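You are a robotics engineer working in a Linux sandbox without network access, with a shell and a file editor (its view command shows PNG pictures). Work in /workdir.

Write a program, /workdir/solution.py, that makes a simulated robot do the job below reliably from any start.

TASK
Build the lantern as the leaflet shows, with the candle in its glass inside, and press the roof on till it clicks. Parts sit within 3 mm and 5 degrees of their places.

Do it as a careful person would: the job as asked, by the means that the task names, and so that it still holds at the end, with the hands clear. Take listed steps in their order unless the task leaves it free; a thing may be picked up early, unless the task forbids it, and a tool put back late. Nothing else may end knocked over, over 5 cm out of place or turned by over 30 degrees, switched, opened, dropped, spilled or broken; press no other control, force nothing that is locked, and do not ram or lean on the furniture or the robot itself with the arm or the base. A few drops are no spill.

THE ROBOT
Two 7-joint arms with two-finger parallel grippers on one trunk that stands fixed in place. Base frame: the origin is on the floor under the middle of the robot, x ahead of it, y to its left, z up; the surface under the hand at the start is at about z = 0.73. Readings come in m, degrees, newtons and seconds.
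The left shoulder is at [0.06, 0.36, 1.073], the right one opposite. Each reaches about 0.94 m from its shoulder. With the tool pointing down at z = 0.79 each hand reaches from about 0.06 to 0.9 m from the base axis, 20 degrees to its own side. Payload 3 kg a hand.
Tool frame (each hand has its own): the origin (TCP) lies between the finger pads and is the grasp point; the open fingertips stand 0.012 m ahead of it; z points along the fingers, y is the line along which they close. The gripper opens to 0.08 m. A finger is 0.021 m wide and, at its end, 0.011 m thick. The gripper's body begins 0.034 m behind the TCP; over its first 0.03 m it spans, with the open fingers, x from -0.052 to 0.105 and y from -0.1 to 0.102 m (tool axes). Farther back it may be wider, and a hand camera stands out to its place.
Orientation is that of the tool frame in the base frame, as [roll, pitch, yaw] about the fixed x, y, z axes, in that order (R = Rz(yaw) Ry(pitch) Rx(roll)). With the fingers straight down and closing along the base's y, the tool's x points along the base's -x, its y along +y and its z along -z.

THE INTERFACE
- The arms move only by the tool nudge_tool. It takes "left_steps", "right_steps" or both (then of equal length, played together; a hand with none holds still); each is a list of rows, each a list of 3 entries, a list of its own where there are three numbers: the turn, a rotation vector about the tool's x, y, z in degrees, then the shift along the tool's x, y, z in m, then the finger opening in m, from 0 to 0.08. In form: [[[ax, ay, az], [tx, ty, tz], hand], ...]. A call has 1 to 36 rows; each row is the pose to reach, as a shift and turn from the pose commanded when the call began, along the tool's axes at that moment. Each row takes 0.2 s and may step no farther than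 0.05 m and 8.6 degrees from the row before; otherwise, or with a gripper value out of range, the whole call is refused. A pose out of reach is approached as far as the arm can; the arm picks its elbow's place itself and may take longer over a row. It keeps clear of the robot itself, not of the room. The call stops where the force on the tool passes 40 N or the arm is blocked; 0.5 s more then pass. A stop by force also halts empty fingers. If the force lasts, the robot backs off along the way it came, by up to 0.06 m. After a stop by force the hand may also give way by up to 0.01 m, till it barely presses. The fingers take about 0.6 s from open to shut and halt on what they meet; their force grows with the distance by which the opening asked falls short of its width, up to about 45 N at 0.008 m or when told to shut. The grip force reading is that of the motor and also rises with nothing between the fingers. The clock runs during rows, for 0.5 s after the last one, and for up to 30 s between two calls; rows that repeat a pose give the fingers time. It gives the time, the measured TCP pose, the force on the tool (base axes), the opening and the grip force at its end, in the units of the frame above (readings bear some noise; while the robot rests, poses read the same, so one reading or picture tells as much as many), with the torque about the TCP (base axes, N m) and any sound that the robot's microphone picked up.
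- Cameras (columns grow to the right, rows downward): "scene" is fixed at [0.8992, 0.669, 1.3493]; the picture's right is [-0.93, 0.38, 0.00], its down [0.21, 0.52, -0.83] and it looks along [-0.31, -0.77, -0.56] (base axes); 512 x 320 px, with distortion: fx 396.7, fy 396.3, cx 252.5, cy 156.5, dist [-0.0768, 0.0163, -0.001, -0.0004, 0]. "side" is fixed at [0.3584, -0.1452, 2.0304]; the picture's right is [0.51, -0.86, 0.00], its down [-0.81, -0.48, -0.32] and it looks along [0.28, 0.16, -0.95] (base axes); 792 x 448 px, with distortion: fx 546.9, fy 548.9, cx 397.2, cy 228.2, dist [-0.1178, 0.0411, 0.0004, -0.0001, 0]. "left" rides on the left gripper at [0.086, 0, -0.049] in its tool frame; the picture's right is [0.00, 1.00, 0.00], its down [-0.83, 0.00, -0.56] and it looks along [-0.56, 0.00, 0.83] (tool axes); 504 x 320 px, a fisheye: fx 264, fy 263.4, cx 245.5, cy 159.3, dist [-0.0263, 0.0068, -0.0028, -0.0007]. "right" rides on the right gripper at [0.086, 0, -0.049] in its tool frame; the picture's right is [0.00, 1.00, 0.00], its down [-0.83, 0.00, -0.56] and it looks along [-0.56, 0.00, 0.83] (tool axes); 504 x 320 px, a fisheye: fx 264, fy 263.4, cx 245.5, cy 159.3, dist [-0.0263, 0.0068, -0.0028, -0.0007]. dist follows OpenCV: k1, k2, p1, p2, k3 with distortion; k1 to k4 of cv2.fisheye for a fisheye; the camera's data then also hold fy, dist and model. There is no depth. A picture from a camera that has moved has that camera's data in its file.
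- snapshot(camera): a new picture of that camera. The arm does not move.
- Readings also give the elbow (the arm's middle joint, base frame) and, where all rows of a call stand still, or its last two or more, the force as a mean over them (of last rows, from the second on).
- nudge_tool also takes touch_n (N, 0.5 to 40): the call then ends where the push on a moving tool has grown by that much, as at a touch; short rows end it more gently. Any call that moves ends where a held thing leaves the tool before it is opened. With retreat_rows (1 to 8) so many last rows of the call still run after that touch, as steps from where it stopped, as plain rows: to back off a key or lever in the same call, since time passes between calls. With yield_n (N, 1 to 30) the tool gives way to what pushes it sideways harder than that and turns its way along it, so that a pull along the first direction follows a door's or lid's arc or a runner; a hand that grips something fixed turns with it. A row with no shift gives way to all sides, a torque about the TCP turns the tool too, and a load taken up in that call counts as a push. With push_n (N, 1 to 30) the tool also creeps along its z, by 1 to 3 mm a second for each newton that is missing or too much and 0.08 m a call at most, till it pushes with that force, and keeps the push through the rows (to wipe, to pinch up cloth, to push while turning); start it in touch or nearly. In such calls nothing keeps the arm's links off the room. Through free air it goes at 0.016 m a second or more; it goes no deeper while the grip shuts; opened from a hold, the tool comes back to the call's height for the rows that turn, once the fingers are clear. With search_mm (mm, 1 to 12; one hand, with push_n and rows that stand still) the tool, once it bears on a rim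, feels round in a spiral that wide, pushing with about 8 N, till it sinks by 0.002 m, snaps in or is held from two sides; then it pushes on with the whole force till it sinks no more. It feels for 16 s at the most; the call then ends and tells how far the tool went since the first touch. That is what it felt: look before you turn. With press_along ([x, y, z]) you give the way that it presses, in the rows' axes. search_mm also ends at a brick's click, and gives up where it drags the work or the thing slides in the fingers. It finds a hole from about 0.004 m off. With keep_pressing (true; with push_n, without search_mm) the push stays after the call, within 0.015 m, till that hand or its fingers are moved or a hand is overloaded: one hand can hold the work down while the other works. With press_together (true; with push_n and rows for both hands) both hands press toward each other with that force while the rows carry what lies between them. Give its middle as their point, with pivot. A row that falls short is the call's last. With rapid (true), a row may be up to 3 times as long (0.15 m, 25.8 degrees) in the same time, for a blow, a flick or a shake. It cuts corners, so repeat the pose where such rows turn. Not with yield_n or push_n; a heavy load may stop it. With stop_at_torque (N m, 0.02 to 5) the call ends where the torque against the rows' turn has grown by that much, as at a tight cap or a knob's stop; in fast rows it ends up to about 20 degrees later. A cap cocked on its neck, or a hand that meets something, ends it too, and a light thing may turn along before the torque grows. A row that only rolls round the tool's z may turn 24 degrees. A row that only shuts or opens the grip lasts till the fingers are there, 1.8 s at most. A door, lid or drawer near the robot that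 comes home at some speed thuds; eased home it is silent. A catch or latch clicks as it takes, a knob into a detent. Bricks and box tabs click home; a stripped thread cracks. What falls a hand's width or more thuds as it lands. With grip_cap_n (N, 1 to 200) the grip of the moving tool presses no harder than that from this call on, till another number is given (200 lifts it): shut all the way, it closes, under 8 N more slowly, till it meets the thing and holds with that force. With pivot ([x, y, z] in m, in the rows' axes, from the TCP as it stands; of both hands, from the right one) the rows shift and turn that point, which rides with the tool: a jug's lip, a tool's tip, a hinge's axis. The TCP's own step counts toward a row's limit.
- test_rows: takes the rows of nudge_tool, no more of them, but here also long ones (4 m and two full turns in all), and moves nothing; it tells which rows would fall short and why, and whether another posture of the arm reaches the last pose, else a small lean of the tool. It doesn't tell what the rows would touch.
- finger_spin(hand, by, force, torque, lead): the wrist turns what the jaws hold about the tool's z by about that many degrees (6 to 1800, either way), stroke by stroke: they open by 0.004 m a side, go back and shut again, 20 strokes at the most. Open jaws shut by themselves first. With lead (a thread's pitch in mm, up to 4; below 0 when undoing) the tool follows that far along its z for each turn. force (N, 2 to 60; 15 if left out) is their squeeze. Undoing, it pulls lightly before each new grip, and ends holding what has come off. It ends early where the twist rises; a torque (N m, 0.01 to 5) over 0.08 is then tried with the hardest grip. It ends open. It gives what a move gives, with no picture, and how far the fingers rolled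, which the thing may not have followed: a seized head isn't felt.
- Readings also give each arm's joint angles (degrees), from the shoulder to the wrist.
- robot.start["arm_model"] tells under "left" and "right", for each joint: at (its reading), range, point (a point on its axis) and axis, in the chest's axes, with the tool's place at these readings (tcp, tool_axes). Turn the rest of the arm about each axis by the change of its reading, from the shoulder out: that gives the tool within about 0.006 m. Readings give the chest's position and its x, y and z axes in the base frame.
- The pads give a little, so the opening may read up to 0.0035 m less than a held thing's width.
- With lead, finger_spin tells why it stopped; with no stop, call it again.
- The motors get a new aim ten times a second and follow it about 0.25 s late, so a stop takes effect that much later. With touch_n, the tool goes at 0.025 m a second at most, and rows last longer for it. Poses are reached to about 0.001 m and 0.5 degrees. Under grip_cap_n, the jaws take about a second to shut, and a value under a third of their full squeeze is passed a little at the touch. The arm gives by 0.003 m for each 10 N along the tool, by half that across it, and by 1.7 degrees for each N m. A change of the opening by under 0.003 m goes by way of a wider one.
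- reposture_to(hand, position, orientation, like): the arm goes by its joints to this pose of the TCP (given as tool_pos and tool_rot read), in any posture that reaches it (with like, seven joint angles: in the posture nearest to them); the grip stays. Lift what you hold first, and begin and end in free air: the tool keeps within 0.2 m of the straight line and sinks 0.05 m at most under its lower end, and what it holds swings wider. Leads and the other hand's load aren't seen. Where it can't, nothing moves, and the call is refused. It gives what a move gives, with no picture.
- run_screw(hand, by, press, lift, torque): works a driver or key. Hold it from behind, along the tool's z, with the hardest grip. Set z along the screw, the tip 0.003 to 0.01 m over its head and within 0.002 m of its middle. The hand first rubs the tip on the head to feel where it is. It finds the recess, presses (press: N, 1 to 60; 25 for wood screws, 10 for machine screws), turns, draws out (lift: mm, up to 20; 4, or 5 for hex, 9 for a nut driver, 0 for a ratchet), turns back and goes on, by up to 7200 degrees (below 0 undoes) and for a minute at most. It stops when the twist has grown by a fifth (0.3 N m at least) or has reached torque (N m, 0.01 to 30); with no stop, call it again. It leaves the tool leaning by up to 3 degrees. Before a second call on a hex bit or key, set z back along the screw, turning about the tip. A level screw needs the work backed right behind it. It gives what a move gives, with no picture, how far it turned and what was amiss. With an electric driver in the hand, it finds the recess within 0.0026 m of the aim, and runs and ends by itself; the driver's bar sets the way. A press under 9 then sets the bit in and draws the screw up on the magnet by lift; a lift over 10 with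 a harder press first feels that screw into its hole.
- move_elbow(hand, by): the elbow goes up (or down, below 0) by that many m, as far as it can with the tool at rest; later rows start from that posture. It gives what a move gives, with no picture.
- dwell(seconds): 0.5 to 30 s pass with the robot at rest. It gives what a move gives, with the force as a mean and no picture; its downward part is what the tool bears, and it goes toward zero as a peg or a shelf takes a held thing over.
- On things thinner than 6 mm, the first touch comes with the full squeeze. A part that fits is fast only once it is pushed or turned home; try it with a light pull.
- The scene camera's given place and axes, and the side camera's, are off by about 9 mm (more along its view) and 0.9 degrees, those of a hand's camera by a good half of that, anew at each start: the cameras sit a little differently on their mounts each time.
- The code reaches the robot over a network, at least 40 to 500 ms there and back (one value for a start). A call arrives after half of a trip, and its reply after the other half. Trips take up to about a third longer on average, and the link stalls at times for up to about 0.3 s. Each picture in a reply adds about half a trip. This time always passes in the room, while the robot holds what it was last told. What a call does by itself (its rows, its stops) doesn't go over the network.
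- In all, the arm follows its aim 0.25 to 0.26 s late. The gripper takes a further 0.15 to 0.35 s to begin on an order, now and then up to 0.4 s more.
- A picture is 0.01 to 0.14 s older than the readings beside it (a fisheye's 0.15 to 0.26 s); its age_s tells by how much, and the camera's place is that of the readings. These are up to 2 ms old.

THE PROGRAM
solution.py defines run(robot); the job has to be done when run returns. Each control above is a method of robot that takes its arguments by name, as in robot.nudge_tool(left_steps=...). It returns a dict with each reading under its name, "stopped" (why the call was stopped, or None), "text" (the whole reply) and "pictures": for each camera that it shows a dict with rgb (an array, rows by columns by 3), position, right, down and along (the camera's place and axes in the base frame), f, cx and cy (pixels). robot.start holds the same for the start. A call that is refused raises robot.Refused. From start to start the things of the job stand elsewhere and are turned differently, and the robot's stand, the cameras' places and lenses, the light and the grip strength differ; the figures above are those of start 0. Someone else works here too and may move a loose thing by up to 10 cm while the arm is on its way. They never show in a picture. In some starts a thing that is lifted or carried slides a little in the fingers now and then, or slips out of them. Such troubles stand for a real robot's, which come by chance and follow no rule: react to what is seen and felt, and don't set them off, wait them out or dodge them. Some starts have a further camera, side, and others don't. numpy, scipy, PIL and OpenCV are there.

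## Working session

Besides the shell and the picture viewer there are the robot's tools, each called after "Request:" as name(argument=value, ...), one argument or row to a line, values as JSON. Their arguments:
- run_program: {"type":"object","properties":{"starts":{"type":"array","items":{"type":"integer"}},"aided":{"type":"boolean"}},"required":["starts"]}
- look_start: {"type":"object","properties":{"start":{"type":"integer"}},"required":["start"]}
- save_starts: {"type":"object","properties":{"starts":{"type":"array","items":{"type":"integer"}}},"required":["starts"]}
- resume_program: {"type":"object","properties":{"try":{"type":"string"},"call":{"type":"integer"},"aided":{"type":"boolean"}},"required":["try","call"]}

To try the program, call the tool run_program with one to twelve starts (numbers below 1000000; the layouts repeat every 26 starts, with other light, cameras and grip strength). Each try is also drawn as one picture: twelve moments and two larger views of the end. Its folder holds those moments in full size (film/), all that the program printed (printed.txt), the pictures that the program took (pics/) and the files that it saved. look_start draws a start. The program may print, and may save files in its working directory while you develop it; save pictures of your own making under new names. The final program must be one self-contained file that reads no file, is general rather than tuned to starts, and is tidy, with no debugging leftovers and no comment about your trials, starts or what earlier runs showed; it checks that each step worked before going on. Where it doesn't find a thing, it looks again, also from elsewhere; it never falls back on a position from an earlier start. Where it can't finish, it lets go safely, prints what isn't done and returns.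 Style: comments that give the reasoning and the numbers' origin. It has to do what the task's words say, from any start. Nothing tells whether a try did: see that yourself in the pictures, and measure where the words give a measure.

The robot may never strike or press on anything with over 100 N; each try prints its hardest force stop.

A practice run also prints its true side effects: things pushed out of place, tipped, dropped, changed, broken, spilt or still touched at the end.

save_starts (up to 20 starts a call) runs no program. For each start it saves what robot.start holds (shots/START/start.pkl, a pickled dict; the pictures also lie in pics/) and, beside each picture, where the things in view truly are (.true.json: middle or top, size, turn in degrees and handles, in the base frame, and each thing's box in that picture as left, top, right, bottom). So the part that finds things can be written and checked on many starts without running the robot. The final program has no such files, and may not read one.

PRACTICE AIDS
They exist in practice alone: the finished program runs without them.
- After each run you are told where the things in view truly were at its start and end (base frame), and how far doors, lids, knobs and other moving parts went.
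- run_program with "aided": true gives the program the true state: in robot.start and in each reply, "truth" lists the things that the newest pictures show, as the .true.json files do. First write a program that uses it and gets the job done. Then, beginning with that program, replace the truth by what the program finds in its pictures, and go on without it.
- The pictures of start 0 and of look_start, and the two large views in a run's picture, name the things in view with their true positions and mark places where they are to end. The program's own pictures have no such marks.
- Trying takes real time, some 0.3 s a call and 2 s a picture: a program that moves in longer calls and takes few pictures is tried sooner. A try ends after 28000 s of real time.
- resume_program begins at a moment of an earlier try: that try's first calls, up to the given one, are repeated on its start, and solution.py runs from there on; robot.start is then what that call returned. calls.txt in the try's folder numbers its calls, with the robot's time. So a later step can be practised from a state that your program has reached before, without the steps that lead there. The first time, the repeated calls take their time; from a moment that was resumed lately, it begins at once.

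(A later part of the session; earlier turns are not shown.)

Request:
run_program(
  starts=[4,10,16,18,19,21,23,25,26,29,31,33],
  aided=true,
)

```text
start 4: the program ran to its end; ended at 467 s after 257 calls; force stops 0; side effects: none; picture: runs/014_start4/film.png
truly, at the start (base frame, m): amber votive glass middle [0.721, -0.271, 0.759], turned -109.0 degrees; striped votive candle middle [0.647, -0.31, 0.77], turned -146.0 degrees; lantern pane middle [0.765, 0.217, 0.783], turned 0.0 degrees; lantern pane middle [0.765, 0.117, 0.783], turned 0.0 degrees; lantern pane middle [0.765, 0.167, 0.783], turned 0.0 degrees; lantern pane middle [0.765, 0.067, 0.783], turned 0.0 degrees; lantern roof middle [0.854, -0.294, 0.77], turned 149.0 degrees; lantern frame middle [0.73, -0.07, 0.79], turned -90.0 degrees; lantern board middle [0.785, -0.07, 0.743], turned -90.0 degrees
truly, at the end (base frame, m): amber votive glass middle [0.73, -0.069, 0.771], turned -96.0 degrees; striped votive candle middle [0.73, -0.069, 0.787], turned -146.0 degrees; lantern pane middle [0.769, -0.069, 0.795], turned -90.0 degrees; lantern pane middle [0.73, -0.109, 0.795], turned 1.0 degrees; lantern pane middle [0.691, -0.07, 0.795], turned -90.0 degrees; lantern pane middle [0.73, -0.03, 0.795], turned 0.0 degrees; lantern roof middle [0.73, -0.07, 0.865], turned -180.0 degrees
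  @ 55 Looking again: the glass is no longer where it was
The lantern is built and its roof has clicked on.
t 466.5 cpu 44

start 10: the program ran to its end; ended at 364 s after 225 calls; force stops 0; side effects: none; picture: runs/014_start10/film.png
truly, at the start (base frame, m): amber votive glass middle [0.769, -0.098, 0.759], turned 176.0 degrees; striped votive candle middle [0.617, -0.246, 0.77], turned 70.0 degrees; lantern pane middle [0.715, 0.267, 0.783], turned 0.0 degrees; lantern pane middle [0.715, 0.167, 0.783], turned 0.0 degrees; lantern pane middle [0.715, 0.217, 0.783], turned 0.0 degrees; lantern pane middle [0.715, 0.117, 0.783], turned 0.0 degrees; lantern roof middle [0.826, -0.261, 0.77], turned -125.0 degrees; lantern frame middle [0.68, -0.02, 0.79], turned -90.0 degrees; lantern board middle [0.735, -0.02, 0.743], turned -90.0 degrees
truly, at the end (base frame, m): amber votive glass middle [0.68, -0.02, 0.771], turned -164.0 degrees; striped votive candle middle [0.682, -0.02, 0.787], turned 70.0 degrees; lantern pane middle [0.718, -0.019, 0.795], turned -90.0 degrees; lantern pane middle [0.681, -0.058, 0.795], turned 0.0 degrees; lantern pane middle [0.641, -0.021, 0.795], turned -90.0 degrees; lantern pane middle [0.68, 0.02, 0.795], turned 0.0 degrees; lantern roof middle [0.68, -0.02, 0.865], turned -90.0 degrees
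The lantern is built and its roof has clicked on.
t 364.4 cpu 32

start 16: the program ran to its end; ended at 410 s after 257 calls; force stops 0; side effects: none; picture: runs/014_start16/film.png
truly, at the start (base frame, m): amber votive glass middle [0.784, 0.066, 0.759], turned -173.0 degrees; striped votive candle middle [0.748, -0.136, 0.77], turned -110.0 degrees; lantern pane middle [0.715, 0.267, 0.783], turned 0.0 degrees; lantern pane middle [0.715, 0.167, 0.783], turned 0.0 degrees; lantern pane middle [0.715, 0.217, 0.783], turned 0.0 degrees; lantern pane middle [0.715, 0.117, 0.783], turned 0.0 degrees; lantern roof middle [0.824, -0.258, 0.77], turned 9.0 degrees; lantern frame middle [0.68, -0.02, 0.79], turned -90.0 degrees; lantern board middle [0.735, -0.02, 0.743], turned -90.0 degrees
truly, at the end (base frame, m): amber votive glass middle [0.68, -0.019, 0.771], turned -123.0 degrees; striped votive candle middle [0.68, -0.019, 0.787], turned -65.0 degrees; lantern pane middle [0.719, -0.02, 0.795], turned -90.0 degrees; lantern pane middle [0.68, -0.059, 0.795], turned 0.0 degrees; lantern pane middle [0.641, -0.019, 0.795], turned -90.0 degrees; lantern pane middle [0.68, 0.02, 0.795], turned 0.0 degrees; lantern roof middle [0.68, -0.02, 0.865], turned 0.0 degrees
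  > 51 set_aside glass[783.8,66.1,739.0]y-0.0t0.0 left s2.9 pick y-10 l5 put y30 [817.0,280.0,739.0]y0.0t0.0
The lantern is built and its roof has clicked on.
t 409.8 cpu 36

start 18: the program ran to its end; ended at 768 s after 399 calls; force stops 0; side effects: none; picture: runs/014_start18/film.png
truly, at the start (base frame, m): amber votive glass middle [0.709, 0.182, 0.759], turned 110.0 degrees; striped votive candle middle [0.76, -0.058, 0.77], turned -116.0 degrees; lantern pane middle [0.815, 0.367, 0.783], turned 0.0 degrees; lantern pane middle [0.815, 0.267, 0.783], turned 0.0 degrees; lantern pane middle [0.815, 0.317, 0.783], turned 0.0 degrees; lantern pane middle [0.815, 0.217, 0.783], turned 0.0 degrees; lantern roof middle [0.857, -0.051, 0.77], turned 79.0 degrees; lantern frame middle [0.78, 0.08, 0.79], turned -90.0 degrees
truly, at the end (base frame, m): amber votive glass middle [0.81, 0.131, 0.771], turned 29.0 degrees; striped votive candle middle [0.809, 0.13, 0.787], turned -116.0 degrees; lantern pane middle [0.847, 0.131, 0.795], turned -91.0 degrees; lantern pane middle [0.809, 0.092, 0.795], turned -1.0 degrees; lantern pane middle [0.77, 0.131, 0.795], turned -90.0 degrees; lantern pane middle [0.81, 0.17, 0.795], turned 0.0 degrees; lantern roof middle [0.809, 0.131, 0.865], turned 89.0 degrees; door middle [0.1, -0.572, 0.999], turned to 0.0 degrees (shut 0.0, open 100.0)
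truly, parts that move: door turns from 0 (shut) to 100 (open) degrees: 0 at the start, 0 to 0 on the way, 0 at the end
  > 72 make_room candle[759.9,-58.1,739.0]y0.0t0.0
  > 82 make_room candle[759.9,-58.1,739.0]y0.0t0.0
  > 92 make_room candle[759.9,-58.1,739.0]y0.0t0.0
  > 102 make_room candle[759.9,-58.1,739.0]y0.0t0.0
  @ 113 Looking again: the candle could not be brought within reach
  > 138 make_room candle[760.3,-58.2,739.0]y0.0t0.0
  > 160 make_room candle[760.3,-58.2,739.0]y0.0t0.0
  > 177 make_room candle[760.3,-58.2,739.0]y0.0t0.0
  > 196 set_aside candle[760.3,-58.2,739.0]y0.0t0.0 right s13.3 pick y0 l0 put y25 [733.0,7.0,739.0]y0.0t0.0
  @ 214 Looking again: the candle could not be brought within reach
The lantern is built and its roof has clicked on.
t 767.7 cpu 142

start 19: the program ran to its end; ended at 658 s after 378 calls; force stops 0; side effects: none; picture: runs/014_start19/film.png
truly, at the start (base frame, m): amber votive glass middle [0.617, -0.025, 0.756], turned -78.0 degrees; striped votive candle middle [0.638, -0.135, 0.77], turned -144.0 degrees; lantern pane middle [0.765, 0.217, 0.783], turned 0.0 degrees; lantern pane middle [0.765, 0.117, 0.783], turned 0.0 degrees; lantern pane middle [0.765, 0.167, 0.783], turned 0.0 degrees; lantern pane middle [0.765, 0.067, 0.783], turned 0.0 degrees; lantern roof middle [0.879, -0.087, 0.77], turned -77.0 degrees; lantern frame middle [0.73, -0.07, 0.79], turned -90.0 degrees
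truly, at the end (base frame, m): amber votive glass middle [0.731, -0.07, 0.771], turned -76.0 degrees; striped votive candle middle [0.73, -0.07, 0.787], turned 26.0 degrees; lantern pane middle [0.77, -0.07, 0.795], turned -90.0 degrees; lantern pane middle [0.731, -0.031, 0.795], turned 0.0 degrees; lantern pane middle [0.692, -0.07, 0.795], turned -90.0 degrees; lantern pane middle [0.731, -0.109, 0.795], turned 0.0 degrees; lantern roof middle [0.867, -0.034, 0.77], turned -29.0 degrees
  @ 193 Looking again: the roof is no longer where it was
  ! 232 stopped in row 7 (right hand): the held thing left the tool; the commanded pose is now the measured one
  @ 232 Looking again: the right arm stopped: stopped in row 7 (right hand): the held thing left the tool; the commanded pose is now the measured one
  @ 274 Looking again: the frame is no longer where it was
  @ 326 Looking again: the frame is no longer where it was
  @ 374 Looking again: the frame is no longer where it was
  ! 375 heard: thud
  ! 375 stopped in row 11 (right hand): the held thing left the tool; the commanded pose is now the measured one
Looking again: the right arm stopped: stopped in row 11 (right hand): the held thing left the tool; the commanded pose is now the measured one
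Not in place: roof
t 657.6 cpu 93

start 21: the program ran to its end; ended at 419 s after 244 calls; force stops 0; side effects: none; picture: runs/014_start21/film.png
truly, at the start (base frame, m): amber votive glass middle [0.728, -0.067, 0.759], turned -117.0 degrees; striped votive candle middle [0.725, -0.162, 0.77], turned 18.0 degrees; lantern pane middle [0.765, 0.317, 0.783], turned 0.0 degrees; lantern pane middle [0.765, 0.217, 0.783], turned 0.0 degrees; lantern pane middle [0.765, 0.267, 0.783], turned 0.0 degrees; lantern pane middle [0.765, 0.167, 0.783], turned 0.0 degrees; lantern roof middle [0.826, -0.232, 0.77], turned -74.0 degrees; lantern frame middle [0.73, 0.03, 0.79], turned -90.0 degrees; lantern board middle [0.785, 0.03, 0.743], turned -90.0 degrees
truly, at the end (base frame, m): amber votive glass middle [0.731, 0.031, 0.771], turned 159.0 degrees; striped votive candle middle [0.731, 0.031, 0.787], turned 18.0 degrees; lantern pane middle [0.77, 0.031, 0.795], turned -90.0 degrees; lantern pane middle [0.732, -0.009, 0.795], turned 0.0 degrees; lantern pane middle [0.691, 0.03, 0.795], turned -89.0 degrees; lantern pane middle [0.731, 0.068, 0.795], turned 1.0 degrees; lantern roof middle [0.73, 0.03, 0.865], turned -89.0 degrees
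  > 51 set_aside glass[727.7,-67.0,738.9]y0.0t0.0 right s11.4 pick y85 l10 put y-0 [796.0,-140.0,739.0]y0.0t0.0
The lantern is built and its roof has clicked on.
t 418.5 cpu 39

start 23: the program ran to its end; ended at 457 s after 291 calls; force stops 0; side effects: none; picture: runs/014_start23/film.png
truly, at the start (base frame, m): amber votive glass middle [0.847, -0.048, 0.759], turned 34.0 degrees; striped votive candle middle [0.633, -0.289, 0.77], turned 178.0 degrees; lantern pane middle [0.715, 0.267, 0.783], turned 0.0 degrees; lantern pane middle [0.715, 0.167, 0.783], turned 0.0 degrees; lantern pane middle [0.715, 0.217, 0.783], turned 0.0 degrees; lantern pane middle [0.715, 0.117, 0.783], turned 0.0 degrees; lantern roof middle [0.775, -0.168, 0.77], turned 102.0 degrees; lantern frame middle [0.68, -0.02, 0.79], turned -90.0 degrees; lantern board middle [0.735, -0.02, 0.743], turned -90.0 degrees
truly, at the end (base frame, m): amber votive glass middle [0.679, -0.021, 0.771], turned 25.0 degrees; striped votive candle middle [0.68, -0.021, 0.787], turned 180.0 degrees; lantern pane middle [0.719, -0.02, 0.795], turned -90.0 degrees; lantern pane middle [0.679, -0.059, 0.795], turned 0.0 degrees; lantern pane middle [0.641, -0.021, 0.795], turned -90.0 degrees; lantern pane middle [0.681, 0.018, 0.795], turned 0.0 degrees; lantern roof middle [0.68, -0.02, 0.865], turned 90.0 degrees
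  > 51 set_aside glass[846.9,-48.1,739.0]y-0.0t0.0 right s9.4 pick y30 l25 put y20 [817.0,-266.0,739.0]y0.0t0.0
  @ 100 Looking again: the candle is no longer where it was
The lantern is built and its roof has clicked on.
t 457.4 cpu 48

start 25: the program ran to its end; ended at 409 s after 205 calls; force stops 0; side effects: none; picture: runs/014_start25/film.png
truly, at the start (base frame, m): amber votive glass middle [0.592, -0.256, 0.759], turned 135.0 degrees; striped votive candle middle [0.773, -0.25, 0.77], turned -179.0 degrees; lantern pane middle [0.715, 0.317, 0.783], turned 0.0 degrees; lantern pane middle [0.715, 0.217, 0.783], turned 0.0 degrees; lantern pane middle [0.715, 0.267, 0.783], turned 0.0 degrees; lantern pane middle [0.715, 0.167, 0.783], turned 0.0 degrees; lantern roof middle [0.823, -0.073, 0.77], turned 150.0 degrees; lantern frame middle [0.68, 0.03, 0.79], turned -90.0 degrees
truly, at the end (base frame, m): amber votive glass middle [0.681, 0.03, 0.771], turned 135.0 degrees; striped votive candle middle [0.68, 0.03, 0.787], turned -179.0 degrees; lantern pane middle [0.641, 0.029, 0.795], turned -90.0 degrees; lantern pane middle [0.681, -0.009, 0.795], turned 0.0 degrees; lantern pane middle [0.72, 0.029, 0.795], turned -90.0 degrees; lantern pane middle [0.68, 0.069, 0.795], turned 0.0 degrees; lantern roof middle [0.68, 0.03, 0.865], turned 180.0 degrees
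The lantern is built and its roof has clicked on.
t 409.0 cpu 32

start 26: the program ran to its end; ended at 334 s after 207 calls; force stops 0; side effects: none; picture: runs/014_start26/film.png
truly, at the start (base frame, m): amber votive glass middle [0.796, 0.071, 0.759], turned -148.0 degrees; striped votive candle middle [0.611, -0.236, 0.77], turned 78.0 degrees; lantern pane middle [0.715, 0.267, 0.783], turned 0.0 degrees; lantern pane middle [0.715, 0.167, 0.783], turned 0.0 degrees; lantern pane middle [0.715, 0.217, 0.783], turned 0.0 degrees; lantern pane middle [0.715, 0.117, 0.783], turned 0.0 degrees; lantern roof middle [0.827, -0.123, 0.77], turned -173.0 degrees; lantern frame middle [0.68, -0.02, 0.79], turned -90.0 degrees; lantern board middle [0.735, -0.02, 0.743], turned -90.0 degrees
truly, at the end (base frame, m): amber votive glass middle [0.68, -0.02, 0.771], turned -136.0 degrees; striped votive candle middle [0.681, -0.019, 0.787], turned 78.0 degrees; lantern pane middle [0.719, -0.021, 0.795], turned -90.0 degrees; lantern pane middle [0.68, -0.06, 0.795], turned 0.0 degrees; lantern pane middle [0.642, -0.02, 0.795], turned -90.0 degrees; lantern pane middle [0.68, 0.018, 0.795], turned 0.0 degrees; lantern roof middle [0.68, -0.02, 0.865], turned 180.0 degrees
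The lantern is built and its roof has clicked on.
t 334.3 cpu 36

start 29: the program ran to its end; ended at 369 s after 222 calls; force stops 0; side effects: none; picture: runs/014_start29/film.png
truly, at the start (base frame, m): amber votive glass middle [0.592, -0.158, 0.759], turned -54.0 degrees; striped votive candle middle [0.794, -0.093, 0.77], turned 70.0 degrees; lantern pane middle [0.715, 0.267, 0.783], turned 0.0 degrees; lantern pane middle [0.715, 0.167, 0.783], turned 0.0 degrees; lantern pane middle [0.715, 0.217, 0.783], turned 0.0 degrees; lantern pane middle [0.715, 0.117, 0.783], turned 0.0 degrees; lantern roof middle [0.728, -0.258, 0.77], turned -112.0 degrees; lantern frame middle [0.68, -0.02, 0.79], turned -90.0 degrees; lantern board middle [0.735, -0.02, 0.743], turned -90.0 degrees
truly, at the end (base frame, m): amber votive glass middle [0.681, -0.019, 0.771], turned -66.0 degrees; striped votive candle middle [0.681, -0.019, 0.787], turned 70.0 degrees; lantern pane middle [0.719, -0.02, 0.795], turned -90.0 degrees; lantern pane middle [0.68, -0.059, 0.795], turned 0.0 degrees; lantern pane middle [0.642, -0.02, 0.795], turned -90.0 degrees; lantern pane middle [0.681, 0.02, 0.795], turned 0.0 degrees; lantern roof middle [0.68, -0.019, 0.865], turned -90.0 degrees
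The lantern is built and its roof has clicked on.
t 368.4 cpu 32

start 31: the program ran to its end; ended at 435 s after 229 calls; force stops 0; side effects: none; picture: runs/014_start31/film.png
truly, at the start (base frame, m): amber votive glass middle [0.637, -0.32, 0.759], turned 177.0 degrees; striped votive candle middle [0.845, -0.25, 0.77], turned -1.0 degrees; lantern pane middle [0.715, 0.267, 0.783], turned 0.0 degrees; lantern pane middle [0.715, 0.167, 0.783], turned 0.0 degrees; lantern pane middle [0.715, 0.217, 0.783], turned 0.0 degrees; lantern pane middle [0.715, 0.117, 0.783], turned 0.0 degrees; lantern roof middle [0.823, 0.003, 0.77], turned 96.0 degrees; lantern frame middle [0.68, -0.02, 0.79], turned -90.0 degrees; lantern board middle [0.735, -0.02, 0.743], turned -90.0 degrees
truly, at the end (base frame, m): amber votive glass middle [0.681, -0.02, 0.771], turned 177.0 degrees; striped votive candle middle [0.68, -0.021, 0.787], turned -8.0 degrees; lantern pane middle [0.719, -0.021, 0.795], turned -90.0 degrees; lantern pane middle [0.68, -0.06, 0.795], turned 0.0 degrees; lantern pane middle [0.641, -0.021, 0.795], turned -90.0 degrees; lantern pane middle [0.679, 0.018, 0.795], turned 0.0 degrees; lantern roof middle [0.68, -0.02, 0.865], turned 0.0 degrees
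The lantern is built and its roof has clicked on.
t 434.3 cpu 33

start 33: the program ran to its end; ended at 407 s after 245 calls; force stops 0; side effects: none; picture: runs/014_start33/film.png
truly, at the start (base frame, m): amber votive glass middle [0.651, -0.226, 0.759], turned 146.0 degrees; striped votive candle middle [0.778, -0.196, 0.77], turned 135.0 degrees; lantern pane middle [0.715, 0.317, 0.783], turned 0.0 degrees; lantern pane middle [0.715, 0.217, 0.783], turned 0.0 degrees; lantern pane middle [0.715, 0.267, 0.783], turned 0.0 degrees; lantern pane middle [0.715, 0.167, 0.783], turned 0.0 degrees; lantern roof middle [0.837, 0.002, 0.77], turned -9.0 degrees; lantern frame middle [0.68, 0.03, 0.79], turned -90.0 degrees; lantern board middle [0.735, 0.03, 0.743], turned -90.0 degrees
truly, at the end (base frame, m): amber votive glass middle [0.678, 0.035, 0.771], turned 142.0 degrees; striped votive candle middle [0.678, 0.034, 0.787], turned 137.0 degrees; lantern pane middle [0.716, 0.031, 0.795], turned -94.0 degrees; lantern pane middle [0.676, -0.005, 0.795], turned -4.0 degrees; lantern pane middle [0.638, 0.036, 0.795], turned -93.0 degrees; lantern pane middle [0.68, 0.073, 0.795], turned -4.0 degrees; lantern roof middle [0.677, 0.034, 0.865], turned -3.0 degrees
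The lantern is built and its roof has clicked on.
t 406.6 cpu 35
```

```bash
cd /workdir && cat mk.sh && wc -l src/* && cat src/a_head.py src/b_see.py
```

```text
#!/bin/bash
cd /workdir; (for f in src/a_head.py src/b_see.py src/b_find.py src/d_plan.py src/c_arm.py src/e_job.py; do cat $f; echo; echo; done; [ "$1" = final ] || cat src/z_dbg.py) > solution.py; python -m pyflakes solution.py 2>/dev/null; python -c "import ast;ast.parse(open('solution.py').read())"; wc -l solution.py
   66 src/a_head.py
   52 src/b_find.py
  199 src/b_see.py
   73 src/c_arm.py
  113 src/d_plan.py
  370 src/e_job.py
   57 src/z_dbg.py
  930 total
import collections
import itertools
import math

import cv2
import numpy as np
from scipy.ndimage import gaussian_filter1d, map_coordinates
from scipy.spatial import ConvexHull, cKDTree
from scipy.spatial.transform import Rotation

UP = np.array([0.0, 0.0, 1.0])
MAT_Z = 0.739
SHOULDER = {"left": np.array([0.06, 0.36, 1.073]), "right": np.array([0.06, -0.36, 1.073])}
SIDE = {"left": 1.0, "right": -1.0}


def turn(axis, degrees):
    return Rotation.from_euler(axis, degrees, degrees=True).as_matrix()


def unit(v):
    return v / (np.linalg.norm(v, axis=-1, keepdims=True) + 1e-12)


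def wrap(degrees, period=360.0):
    return (degrees + period / 2) % period - period / 2


class Pose:
    def __init__(self, p=(0.0, 0.0, 0.0), R=None):
        self.p = np.array(p, float)
        self.R = np.eye(3) if R is None else R

    def __matmul__(self, other):
        return Pose(self.p + self.R @ other.p, self.R @ other.R)

    def inverse(self):
        return Pose(-self.R.T @ self.p, self.R.T)

    def apply(self, points):
        return np.asarray(points) @ self.R.T + self.p

    def local(self, points):
        return (np.asarray(points) - self.p) @ self.R

    def raised(self, dz):
        return Pose(self.p + dz * UP, self.R)

    def at_height(self, z):
        return self.raised(z - self.p[2])

    @property
    def yaw(self):
        return math.degrees(math.atan2(self.R[1, 0] - self.R[0, 1], self.R[0, 0] + self.R[1, 1]))

    @property
    def tilt(self):
        return math.degrees(math.acos(np.clip(self.R[2, 2], -1, 1)))


def hand_axes(yaw, lean=0.0):
    return turn("z", yaw) @ turn("y", -lean) @ np.diag([-1.0, 1.0, -1.0])


def hand_yaw(R):
    return np.degrees(np.arctan2(-R[..., 0, 1], R[..., 1, 1]))
MOUNT = Pose([0.086, 0.0, -0.049], turn("y", -34.2) @ turn("z", 90))


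def block(xs, ys, zs):
    return np.array(list(itertools.product(xs, ys, zs)), float)


def circle(radius, z, n=40):
    a = np.arange(n) * 2 * math.pi / n
    return np.column_stack([radius * np.cos(a), radius * np.sin(a), np.full(n, z)])


def turned(*profile):
    return np.vstack([circle(r, z) for r, z in profile])


def squared(*profile):
    return np.vstack([block((-h, h), (-h, h), (z,)) for h, z in profile])


POSTS = [np.vstack([block((0.0321 * i, 0.046 * i), (0.0321 * j, 0.046 * j), (0.011, 0.098)),
                    block((0.0321 * i, 0.0452 * i), (0.0321 * j, 0.0452 * j), (0.102,))]) for i in (-1, 1) for j in (-1, 1)]
PLATE = np.vstack([block((-a, a), (-b, b), (0.0036, 0.011)) for a, b in ((0.052, 0.0507), (0.0507, 0.052))])
SHAPES = {
    "frame": [("dark", piece) for piece in [PLATE] + POSTS],
    "glass": [("amber", turned((0.0215, 0.0013), (0.0219, 0.0403)))],
    "candle": [("red", turned((0.0171, 0.0205), (0.0171, 0.0515), (0.0162, 0.0525)))],
    "red": [("red", block((-0.0355, 0.0355), (-0.0015, 0.0015), (0.0, 0.089)))],
    "green": [("green", block((-0.0355, 0.0355), (-0.0015, 0.0015), (0.0, 0.089)))],
    "roof": [("dark", squared((0.0499, 0.0), (0.0519, 0.0067), (0.0519, 0.0093), (0.042, 0.012))),
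             ("dark", squared((0.042, 0.012), (0.012, 0.038))),
             ("brass", turned((0.01, 0.0453), (0.01, 0.058), (0.006, 0.062)))],
}
RIM = (0.0193, 0.0219, 0.0403)
CLASSES = ("mat", "dark", "red", "green", "brass", "amber", "rim")
CONTRAST = {"dark": 0.12, "rim": 0.12, "red": 0.15, "green": 0.08, "amber": 0.06, "brass": 0.15}


class View:
    def __init__(self, eye, picture, tool, opening):
        self.eye, self.lens, self.tool = eye, picture, tool
        self.fingers = [tool.apply(np.vstack([block((-0.0105, 0.0105), (s * (opening / 2 + a), s * (opening / 2 + b)), (z,))
                                              for a, b, z in piece]))
                        for s in (-1, 1) for piece in ([(0.0, 0.015, 0.011), (0.0, 0.017, -0.01)],
                                                       [(0.0, 0.017, -0.008), (0.012, 0.045, -0.034)])]
        rgb = picture["rgb"].astype(np.float32)
        if eye.cast is None:
            eye.cast = self.mat_colour(rgb)
        rgb /= eye.cast
        r, g, b = rgb.transpose(2, 0, 1)
        grey = (abs(r - g) < 0.04 * g) & (abs(b - g) < 0.04 * g)
        r, g, b = rgb.transpose(2, 0, 1) / (np.percentile(g[grey], 70) if grey.mean() > 0.05 else 170.0)
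        amber = (r - b) / (r + b + 0.1)
        red = (r - g) / (r + g + 0.1)
        self.linear = [r ** 2.2, g ** 2.2, b ** 2.2]
        self.channels = {"dark": -np.minimum(g, 1.3) ** 2.2, "rim": -np.minimum(g, 1.2), "red": red, "green": -red,
                         "amber": np.minimum(amber, 0.2), "brass": amber}
        plain = (abs(red) < 0.04) & (abs(amber) < 0.045)
        line = cv2.morphologyEx(np.minimum(g, 1.0), cv2.MORPH_BLACKHAT, np.ones((7, 7)))
        self.classes = np.dstack([plain & (g > 0.6), (abs(red) < 0.08) & (abs(amber) < 0.1) & (g < 0.56), red > 0.25,
                                  red < -0.08, (amber > 0.27) & (red < 0.2), (amber > 0.045) & (amber < 0.25) & (g > 0.55),
                                  cv2.dilate(line, np.ones((3, 3))) > 0.1, g >= 0])

    def mat_colour(self, rgb):
        u, v, seen = self.pixels(block(np.arange(0.62, 0.88, 0.01), np.arange(-0.3, 0.3, 0.01), (MAT_Z,)) - self.pose.p)
        c = rgb[v[seen].astype(int), u[seen].astype(int)]
        c = c[c[:, 1] > 0.75 * np.percentile(c[:, 1], 80)]
        warm = c[:, 0] / c[:, 2]
        c = np.median(c[warm < 1.1 * np.percentile(warm, 20)], 0)
        return c / c[1]

    @property
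    def pose(self):
        return self.tool @ self.eye.mount

    def pixels(self, rays):
        x, y, z = np.moveaxis(rays @ self.pose.R, -1, 0)
        r = np.hypot(x, y) + 1e-12
        angle = np.arctan2(r, z)
        scale = angle / r * np.polyval([*self.lens["dist"][::-1], 1.0], angle ** 2)
        u, v = self.lens["cx"] + self.lens["f"] * scale * x, self.lens["cy"] + self.lens["fy"] * scale * y
        rows, columns = self.lens["rgb"].shape[:2]
        return u, v, (angle < 1.0) & (u > 1) & (u < columns - 2) & (v > 1) & (v < rows - 2)


def outline(vertices, eye):
    rays = vertices - eye
    ahead = unit(unit(rays).mean(0))
    a = unit(np.cross(ahead, [0.31, 0.57, 0.76]))
    flat = rays @ np.column_stack([a, np.cross(ahead, a)]) / np.maximum(rays @ ahead, 1e-4)[:, None]
    loop = vertices[cv2.convexHull(flat.astype(np.float32), returnPoints=False)[:, 0]]
    normals = unit(np.cross(loop - eye, np.roll(loop, -1, 0) - eye))
    return loop, normals * -np.sign(normals @ ahead)[:, None]


def covers(vertices, eye, rays, margin):
    return (rays @ outline(vertices, eye)[1].T).max(-1) < margin


def contour(name, pose, view, others):
    eye, pixel = view.pose.p, 1 / view.lens["f"]
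    pieces = [(colour, pose.apply(vertices)) for colour, vertices in SHAPES[name]]
    curves = [(colour, vertices, 1.0) for colour, vertices in pieces]
    if name == "glass" and pose.local(eye)[2] > RIM[2] + 0.01:
        curves += [("rim", pose.apply(circle(r, RIM[2])), sign) for r, sign in ((RIM[0], -1.0), (RIM[1], 1.0))]
    for colour, vertices, sign in curves:
        loop, normals = outline(vertices, eye)
        ends = np.roll(loop, -1, 0)
        run = np.r_[0, np.cumsum(np.linalg.norm(unit(ends - eye) - unit(loop - eye), axis=1))]
        at = np.arange(0.5 * pixel, run[-1], 3 * pixel)
        k = np.searchsorted(run, at) - 1
        t = (at - run[k]) / (run[k + 1] - run[k])
        near, far = np.linalg.norm(loop[k] - eye, axis=1), np.linalg.norm(ends[k] - eye, axis=1)
        t = t * near / (t * near + (1 - t) * far)
        points, normals = loop[k] + t[:, None] * (ends[k] - loop[k]), sign * normals[k]
        rays, distance = unit(points - eye), np.linalg.norm(points - eye, axis=1)
        keep = view.pixels(rays)[2]
        if name in ("red", "green") and pose.tilt < 20:
            keep &= points[:, 2] > MAT_Z + 0.021
        for other, body in pieces:
            if body is not vertices and colour != "rim" and (other == colour or colour == "dark"):
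                keep &= ~covers(body, eye, rays + 2 * pixel * normals, 0.0) & ~covers(body, eye, rays, -0.3 * pixel)
        for other, body in others + [("dark", finger) for finger in view.fingers]:
            hides = (distance > np.linalg.norm(body.mean(0) - eye)) | (other == colour) | (colour in ("dark", "rim"))
            keep &= ~(hides & covers(body, eye, rays, 2.5 * pixel))
        yield colour, points[keep], normals[keep]


def across(image, view, points, normals, offsets):
    rays = unit(points - view.pose.p)[:, None] + offsets[..., None] / view.lens["f"] * normals[:, None]
    u, v, _ = view.pixels(rays)
    return map_coordinates(image, [v, u], order=1, mode="nearest")


def edges(name, pose, view, others, window):
    s = np.arange(-window - 1, window + 1.25, 0.5)
    found = []
    for colour, points, normals in contour(name, pose, view, others):
        values = across(view.channels[colour], view, points, normals, s)
        steps = (values[:, :-4] - values[:, 4:]) / CONTRAST[colour]
        a, b, c = steps[:, :-2], steps[:, 1:-1], steps[:, 2:]
        merit = ((b >= a) & (b > c)) * np.sqrt(np.maximum(b, 0)) * np.exp(-0.5 * (s[3:-3] / window) ** 2)
        i, k = np.arange(len(steps)), merit.argmax(1)
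        a, b, c = a[i, k], b[i, k], c[i, k]
        offset = s[k + 3] + 0.25 * np.clip((a - c) / np.minimum(a - 2 * b + c, -1e-9), -1, 1)
        if colour in ("red", "green"):
            strip = np.stack([across(plane, view, points, normals, offset[:, None] + np.linspace(-2, 3, 11))
                              for plane in view.linear], -1)
            strip -= strip[:, :1]
            outside = (strip * strip[:, -1:]).sum(-1) / ((strip[:, -1:] ** 2).sum(-1) + 1e-9)
            offset += np.clip(3.25 - 0.5 * np.clip(outside, 0, 1).sum(1), -1.0, 1.5)
        scale = view.lens["f"] / np.linalg.norm(points - view.pose.p, axis=1)
        found.append((points, normals * scale[:, None], steps, offset, np.clip(b, 0, 1) * (merit[i, k] > 0)))
    return [np.concatenate(column) for column in zip(*found)]


def lever(points, normals, axes):
    return np.hstack([normals @ axes.R, np.cross(points - axes.p, normals) @ axes.R])


def moved(pose, axes, twist):
    return axes @ Pose(twist[:3], Rotation.from_rotvec(twist[3:]).as_matrix()) @ axes.inverse() @ pose


def fit(name, start, views, others, spread, axes=None, eyes=()):
    axes = axes or start
    sigma = np.r_[np.array(spread[:3]) / 1000, np.radians(spread[3:]), [0.004, 0.004, 0.008, 0.008, 0.008, 0.008] * len(eyes)]
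    mounts, x = [eye.mount for eye in eyes], np.zeros(len(sigma))
    if not eyes:
        points, normals, steps, _, _ = map(np.concatenate, zip(*(edges(name, start, v, others, 24) for v in views)))
        if len(points) < 12:
            return start, 0.0
        J, steps = lever(points, normals, axes), np.pad(np.tanh(np.maximum(steps, 0)), ((0, 0), (1, 1)))
        random = np.random.default_rng(0)
        pool = random.normal(size=(600, 6)) * 1.3
        for blur, scatter in ((4.0, 0.3), (2.0, 0.12), (1.0, 0.05), (0.5, 0.0)):
            table = gaussian_filter1d(steps, blur, axis=1)
            k = np.clip(np.rint(2 * (pool * sigma) @ J.T).astype(int) + 49, 0, 98)
            score = table[np.arange(len(J)), k].mean(1) - 0.002 * (pool ** 2).sum(1)
            best = pool[np.argsort(-score)[:20]]
            pool = np.vstack([best, np.repeat(best, 20, 0) + scatter * random.normal(size=(400, 6))])
        x = best[0] * sigma
    for window in (14, 10, 7, 5, 3, 2, 2) if eyes else (3, 2, 2):
        pose, rows, offsets, weights = moved(start, axes, x[:6]), [], [], []
        for view in views:
            points, normals, _, offset, weight = edges(name, pose, view, others, window)
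            rows.append(np.hstack([lever(points, normals, axes)]
                                  + [-lever(points, normals, view.pose) * (view.eye is eye) for eye in eyes]))
            offsets.append(offset)
            weights.append(weight)
        J, offset, weight = np.concatenate(rows), np.concatenate(offsets), np.concatenate(weights)
        step = np.zeros(len(x))
        for _ in range(6):
            w = 0.3 * weight / (1 + ((offset - J @ step) / (0.25 * window)) ** 2)
            step = np.linalg.solve(J.T @ (J * w[:, None]) + np.diag(sigma ** -2), J.T @ (w * offset) - x / sigma ** 2)
        x += step
        for i, eye in enumerate(eyes):
            eye.mount = mounts[i] @ moved(Pose(), Pose(), x[6 + 6 * i:12 + 6 * i])
    return moved(start, axes, x[:6]), float(np.sum(weight * (abs(offset - J @ step) < 1.0)) / (len(J) + 5))
```

```bash
cd /workdir && cat src/b_find.py src/d_plan.py src/c_arm.py
```

```text
CELL, LAYER = 0.003, 0.006
XS, YS, ZS = np.arange(0.46, 1.0, CELL), np.arange(-0.56, 0.5, CELL), MAT_Z + LAYER * np.arange(17)
SHEET = block((-0.03, -0.015, 0.0, 0.015, 0.03), (0.0,), (0.024, 0.042, 0.06, 0.078, 0.084))
MARGIN = np.vstack([block((-0.044, 0.044), (0.0,), (0.042, 0.06, 0.078)), block((-0.03, 0.0, 0.03), (0.0,), (0.098,))])
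PROBES = {
    "frame": [("dark", 0.4, block((-0.04, 0.0, 0.04), (-0.04, 0.0, 0.04), (0.012,))),
              ("dark", 0.6, block((-0.039, 0.039), (-0.039, 0.039), (0.06, 0.078, 0.096))),
              ("dark", -0.5, squared((0.07, 0.012))), ("dark", -0.3, block((-0.07, 0.07), (0.0,), (0.012,)))],
    "roof": [("dark", 0.6, np.vstack([squared((0.043, 0.012), (0.025, 0.024)), circle(0.043, 0.012, 4)])),
             ("brass", 0.4, circle(0.003, 0.054, 4)), ("dark", -0.4, circle(0.068, 0.006, 4))],
    "candle": [("red", 1.0, np.vstack([circle(0.011, z, 6) for z in (0.03, 0.048)])), ("red", -1.0, circle(0.03, 0.042, 8))],
    "glass": [("amber", 0.4, circle(0.008, 0.024, 6)), ("rim", 0.6, circle(0.0206, 0.0403, 20)),
              ("rim", -0.3, circle(0.032, 0.0403, 20))],
    "red": [("red", 1.0, SHEET), ("red", -0.4, MARGIN)],
    "green": [("green", 1.0, SHEET), ("green", -0.4, MARGIN)],
}


def colour_volume(views):
    sums = np.zeros((len(ZS), len(XS), len(YS), len(CLASSES) + 1), np.float32)
    cells = np.dstack([*np.meshgrid(XS, YS, indexing="ij"), np.zeros(sums.shape[1:3])])
    for view in views:
        for layer, z in zip(sums, ZS):
            u, v, seen = view.pixels(cells + z * UP - view.pose.p)
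            layer[seen] += view.classes[np.rint(v[seen]).astype(int), np.rint(u[seen]).astype(int)]
    return dict(zip(CLASSES, np.moveaxis(sums[..., :-1] / (sums[..., -1:] + 0.5), -1, 0).copy()))


def postures(name):
    yaws = {"frame": range(-45, 45, 15), "roof": range(-45, 45, 15), "glass": [0], "candle": [0]}.get(name, range(-90, 90, 10))
    return [Pose(R=turn("z", yaw)) for yaw in yaws]


def candidates(name, volume, allowed, count):
    scores = []
    for posture in postures(name):
        score = np.zeros(allowed.shape, np.float32)
        for colour, weight, points in PROBES[name]:
            for i, j, k in np.rint(posture.apply(points) / (CELL, CELL, LAYER)).astype(int):
                score += weight / len(points) * np.roll(volume[colour][np.clip(k, 0, len(ZS) - 1)], (-i, -j), (0, 1))
        scores.append(score * allowed)
    scores = np.array(scores)
    for _ in range(count):
        k, i, j = np.unravel_index(scores.argmax(), scores.shape)
        yield float(scores[k, i, j]), Pose([XS[i], YS[j], MAT_Z]) @ postures(name)[k]
        scores[:, max(i - 5, 0):i + 6, max(j - 5, 0):j + 6] = 0


def mat_cells(volume):
    plain = cv2.morphologyEx((volume["mat"][0] > 0.45).astype(np.uint8), cv2.MORPH_OPEN, np.ones((3, 3)))
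    _, labels, stats, _ = cv2.connectedComponentsWithStats(plain)
    return labels == 1 + stats[1:, cv2.CC_STAT_AREA].argmax()
YAWS = np.arange(-180, 180, 5)
Kind = collections.namedtuple("Kind", "height width opening squeeze period leans entry")
PANE = Kind(0.079, 0.003, 0.03, 200, 180, range(-30, 31, 5), 0.107)
KINDS = {"glass": Kind(0.044, 0.043, 0.058, 25, 5, [0], 0.031),
         "candle": Kind(0.052, 0.034, 0.048, 200, 5, [0], 0.065),
         "red": PANE, "green": PANE,
         "roof": Kind(0.056, 0.02, 0.04, 200, 90, range(-35, 36, 5), 0.107),
         "frame": Kind(0.094, 0.014, 0.034, 200, 90, [0], None)}
ROUND = ("glass", "candle")
Plan = collections.namedtuple("Plan", "score side pick grip target")


def skin(name):
    points = []
    for _, vertices in SHAPES[name]:
        for a, b in {(a, b) for face in ConvexHull(vertices).simplices for a in face for b in face if a < b}:
            points.append(np.linspace(vertices[a], vertices[b], 2 + int(np.linalg.norm(vertices[a] - vertices[b]) / 0.006)))
    return np.unique(np.round(np.vstack(points), 3), axis=0)


SKINS = {name: skin(name) for name in SHAPES}
SKINS["candle"] = np.vstack([SKINS["candle"], circle(0.017, 0.0, 12), [[0.0, 0.0, 0.061]]])


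def hand_spheres(opening):
    spheres = [(0.0, 0.058, -0.073, 0.051), (0.0, -0.057, -0.081, 0.051)]
    spheres += [(0.0, y, -0.065, 0.032) for y in np.linspace(-0.072, 0.072, 7)]
    spheres += [(x, y, -0.04, 0.008) for x in (-0.026, 0.026) for y in np.linspace(-0.096, 0.096, 17)]
    spheres += [(x, y, -0.044, 0.012) for x in (-0.008, 0.008) for y in (-0.092, 0.092)]
    spheres += [(-0.046, y, -0.051, 0.0085) for y in (-0.014, -0.005, 0.005, 0.014)] + [(-0.036, 0.0, -0.068, 0.022)]
    spheres += [(0.094, 0.0, -0.073, 0.026), (0.055, 0.0, -0.09, 0.023)]
    spheres += [(0.0, 0.0, -0.12, 0.055), (0.0, 0.0, -0.17, 0.07), (0.0, 0.0, -0.22, 0.07), (0.0, 0.0, -0.27, 0.07)]
    for i, j in itertools.product((-1, 1), repeat=2):
        spheres += [(x * i, (opening / 2 + y) * j, z, r)
                    for x, y, z, r in ((0.005, 0.0055, 0.0055, 0.0065), (0.004, 0.007, -0.005, 0.008), (0.0, 0.014, -0.02, 0.011))]
    return np.unique(spheres, axis=0)


def reach_margin(side, p, R):
    d = p - 0.207 * R[..., :, 2] - SHOULDER[side]
    along = np.sum(d * R[..., :, 2], -1)
    across = np.sqrt(np.maximum(np.sum(d * d, -1) - along ** 2, 0))
    wrist = wrap(hand_yaw(R) - np.degrees(np.arctan2(d[..., 1], d[..., 0])) + 45 * SIDE[side])
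    return np.minimum(0.7194 - np.hypot(across - 0.088, along), 0.001 * (154 - abs(wrist)))


def grasp(grip, yaw):
    height, lean = grip
    return Pose(height * UP, hand_axes(yaw, lean))


def all_grips(name):
    kind = KINDS[name]
    if name in ROUND:
        return list(itertools.product((kind.height - 0.012, kind.height), range(-60, 61, 5)))
    return [(kind.height, lean) for lean in kind.leans]


def pair(name, part, target, grips, picks, puts):
    shape = (2, len(grips), -1, KINDS[name].period // 5)
    picks, puts = picks.reshape(shape), puts.reshape(shape)
    total = picks.max(2) + 0.5 * puts.max(2)
    if KINDS[name] is PANE:
        total = total[..., :1]
    s, g, k = np.unravel_index(total.argmax(), total.shape)
    first, second = (YAWS.reshape(shape[2:])[scores[s, g, :, k].argmax(), k] for scores in (picks, puts))
    score = picks[s, g, :, k].max() if np.isfinite(total[s, g, k]) else -np.inf
    return Plan(score, list(SIDE)[s], part @ grasp(grips[g], first), grasp(grips[g], second), target)


class Room:
    def __init__(self, things, rear, blocked):
        rise = np.linspace(0.0, 0.27, 15)[:, None]
        leaflet = np.dstack(np.broadcast_arrays(rear + 0.035 + 0.45 * rise, YS[::7], MAT_Z + rise)).reshape(-1, 3)
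        self.tree = cKDTree(np.vstack([thing.pose.apply(SKINS[thing.name]) for thing in things] + [leaflet]))
        self.blocked = blocked

    def distance(self, points):
        return self.tree.query(points, distance_upper_bound=0.09)[0]

    def rate(self, part, grips, opening):
        R = part.R @ turn("z", YAWS[:, None]) @ np.array([grasp(grip, 0).R for grip in grips])[:, None]
        p = np.broadcast_to(part.apply(np.array(grips)[:, :1] * UP)[:, None], R.shape[:3])
        reach = np.array([np.minimum(reach_margin(side, p, R), reach_margin(side, p + 0.11 * UP, R)) for side in SIDE])
        slant = np.degrees(np.arccos(np.clip(-R[..., 2, 2], -1, 1)))
        near = (reach.max(0) > 0.004) & (slant < 66)
        spheres = hand_spheres(opening)
        centres = p[near][:, None] + spheres[:, :3] @ R[near].transpose(0, 2, 1)
        clear = np.full(near.shape, -1.0)
        clear[near] = (np.minimum(self.distance(centres), centres[..., 2] - MAT_Z + 0.002) - spheres[:, 3]).min(1)
        score = np.interp(clear, (0.0, 0.004, 0.012), (-8, 4, 12)) + 100 * np.minimum(reach, 0.03) - 0.01 * abs(hand_yaw(R)) - 0.1 * slant
        for tool in self.blocked:
            score -= 12 * ((np.linalg.norm(p - tool.p, axis=-1) < 0.02) & (np.linalg.norm(R - tool.R, axis=(-2, -1)) < 0.6))
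        return np.where((reach > 0.004) & (clear > 0), score, -np.inf)

    def direct(self, name, part, seat):
        kind = KINDS[name]
        grips = [(kind.height, lean) for lean in kind.leans]
        return pair(name, part, seat, grips, self.rate(part, grips, kind.opening), self.rate(seat, grips, kind.width + 0.008))

    def detours(self, name, part, seat, spots):
        kind, grips = KINDS[name], all_grips(name)
        picks = self.rate(part, grips, kind.opening)
        plans = []
        for spot in sorted(spots, key=lambda spot: np.linalg.norm(spot - part.p)):
            onward = self.direct(name, Pose(spot), seat).score
            if onward > 9:
                puts = self.rate(Pose(spot), grips, kind.opening)
                plan = pair(name, part, Pose(spot), grips, picks, np.where(puts > 4, puts, -np.inf))
                plans.append(plan._replace(score=plan.score - 5 + 0.25 * onward - 5 * np.linalg.norm(spot - part.p)))
            if sum(np.isfinite(plan.score) for plan in plans) == 6 or len(plans) == 16:
                break
        return plans
class Setback(Exception):
    """A step did not go as planned; the table is looked over again before the next attempt."""


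class Arm:
    def __init__(self, robot, side):
        self.robot, self.side = robot, side
        self.mount, self.cast = MOUNT, None
        self.read(robot.start)
        self.aim = self.pose
        self.opening = min(self.width, 0.08)

    def read(self, reply):
        self.pose = Pose(reply[self.side + "_tool_pos"],
                         Rotation.from_euler("xyz", reply[self.side + "_tool_rot"], degrees=True).as_matrix())
        self.width = float(reply[self.side + "_grip_width"])

    def rows(self, way, step, rest):
        poses, last = [], self.aim
        for goal in way:
            yaw0, yaw1 = (wrap(hand_yaw(q.R) + 60 * SIDE[self.side]) - 60 * SIDE[self.side] for q in (last, goal))
            a, b = turn("z", -yaw0) @ last.R, turn("z", -yaw1) @ goal.R
            swing = Rotation.from_matrix(b @ a.T).as_rotvec()
            angle = math.hypot(yaw1 - yaw0, np.degrees(np.linalg.norm(swing)))
            n = max(1, math.ceil(np.linalg.norm(goal.p - last.p) / step), math.ceil(angle / 7.8))
            for t in np.arange(1, n + 1) / n:
                R = turn("z", yaw0 + t * (yaw1 - yaw0)) @ Rotation.from_rotvec(t * swing).as_matrix() @ a
                poses.append(Pose(last.p + t * (goal.p - last.p), R))
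            last = goal
        return poses + [last] * rest

    def encode(self, poses):
        steps = [self.aim.inverse() @ q for q in poses]
        return [[Rotation.from_matrix(s.R).as_rotvec(degrees=True).tolist(), s.p.tolist(), float(self.opening)]
                for s in steps]

    def go(self, *way, opening=None, step=0.045, rest=0, **options):
        if opening is not None:
            self.opening = opening
        poses = self.rows(way or [self.aim], step, rest)
        for i in range(0, len(poses), 36):
            part, first = poses[i:i + 36], self.aim
            reply = self.robot.nudge_tool(**{self.side + "_steps": self.encode(part)}, **options)
            self.read(reply)
            self.aim = part[-1]
            self.heard = "snap" in reply["text"] or "click" in reply["text"]
            if reply["stopped"] or "out of reach" in reply["text"]:
                self.aim = self.pose
                if "on the row's line" in reply["text"]:
                    line = unit(part[-1].p - first.p)
                    self.aim = Pose(first.p + line * (line @ (self.pose.p - first.p)), part[-1].R)
            if reply["stopped"]:
                if "touch_n" in options and "left the tool" not in reply["text"]:
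                    return True
                raise Setback("the %s arm stopped: %s" % (self.side, reply["stopped"]))
            if np.linalg.norm(self.aim.p - part[-1].p) > 0.005:
                raise Setback("the %s arm fell short" % self.side)
            if self.aim is not part[-1]:
                break
        return False

    def settle(self, goal, within=0.0005):
        for _ in range(6):
            miss = goal.p - self.pose.p
            twist = Rotation.from_matrix(goal.R @ self.pose.R.T).as_rotvec()
            if np.linalg.norm(miss * [1, 1, 0.5]) < within and np.linalg.norm(twist) < 0.008:
                break
            gain = 0.7 if np.linalg.norm(miss) < 0.004 else 1.0
            self.go(Pose(self.aim.p + gain * miss, Rotation.from_rotvec(gain * twist).as_matrix() @ self.aim.R), rest=1)

    def look(self):
        self.go(rest=2)
        return View(self, self.robot.snapshot(camera=self.side)["pictures"][self.side], self.pose, self.width)
```

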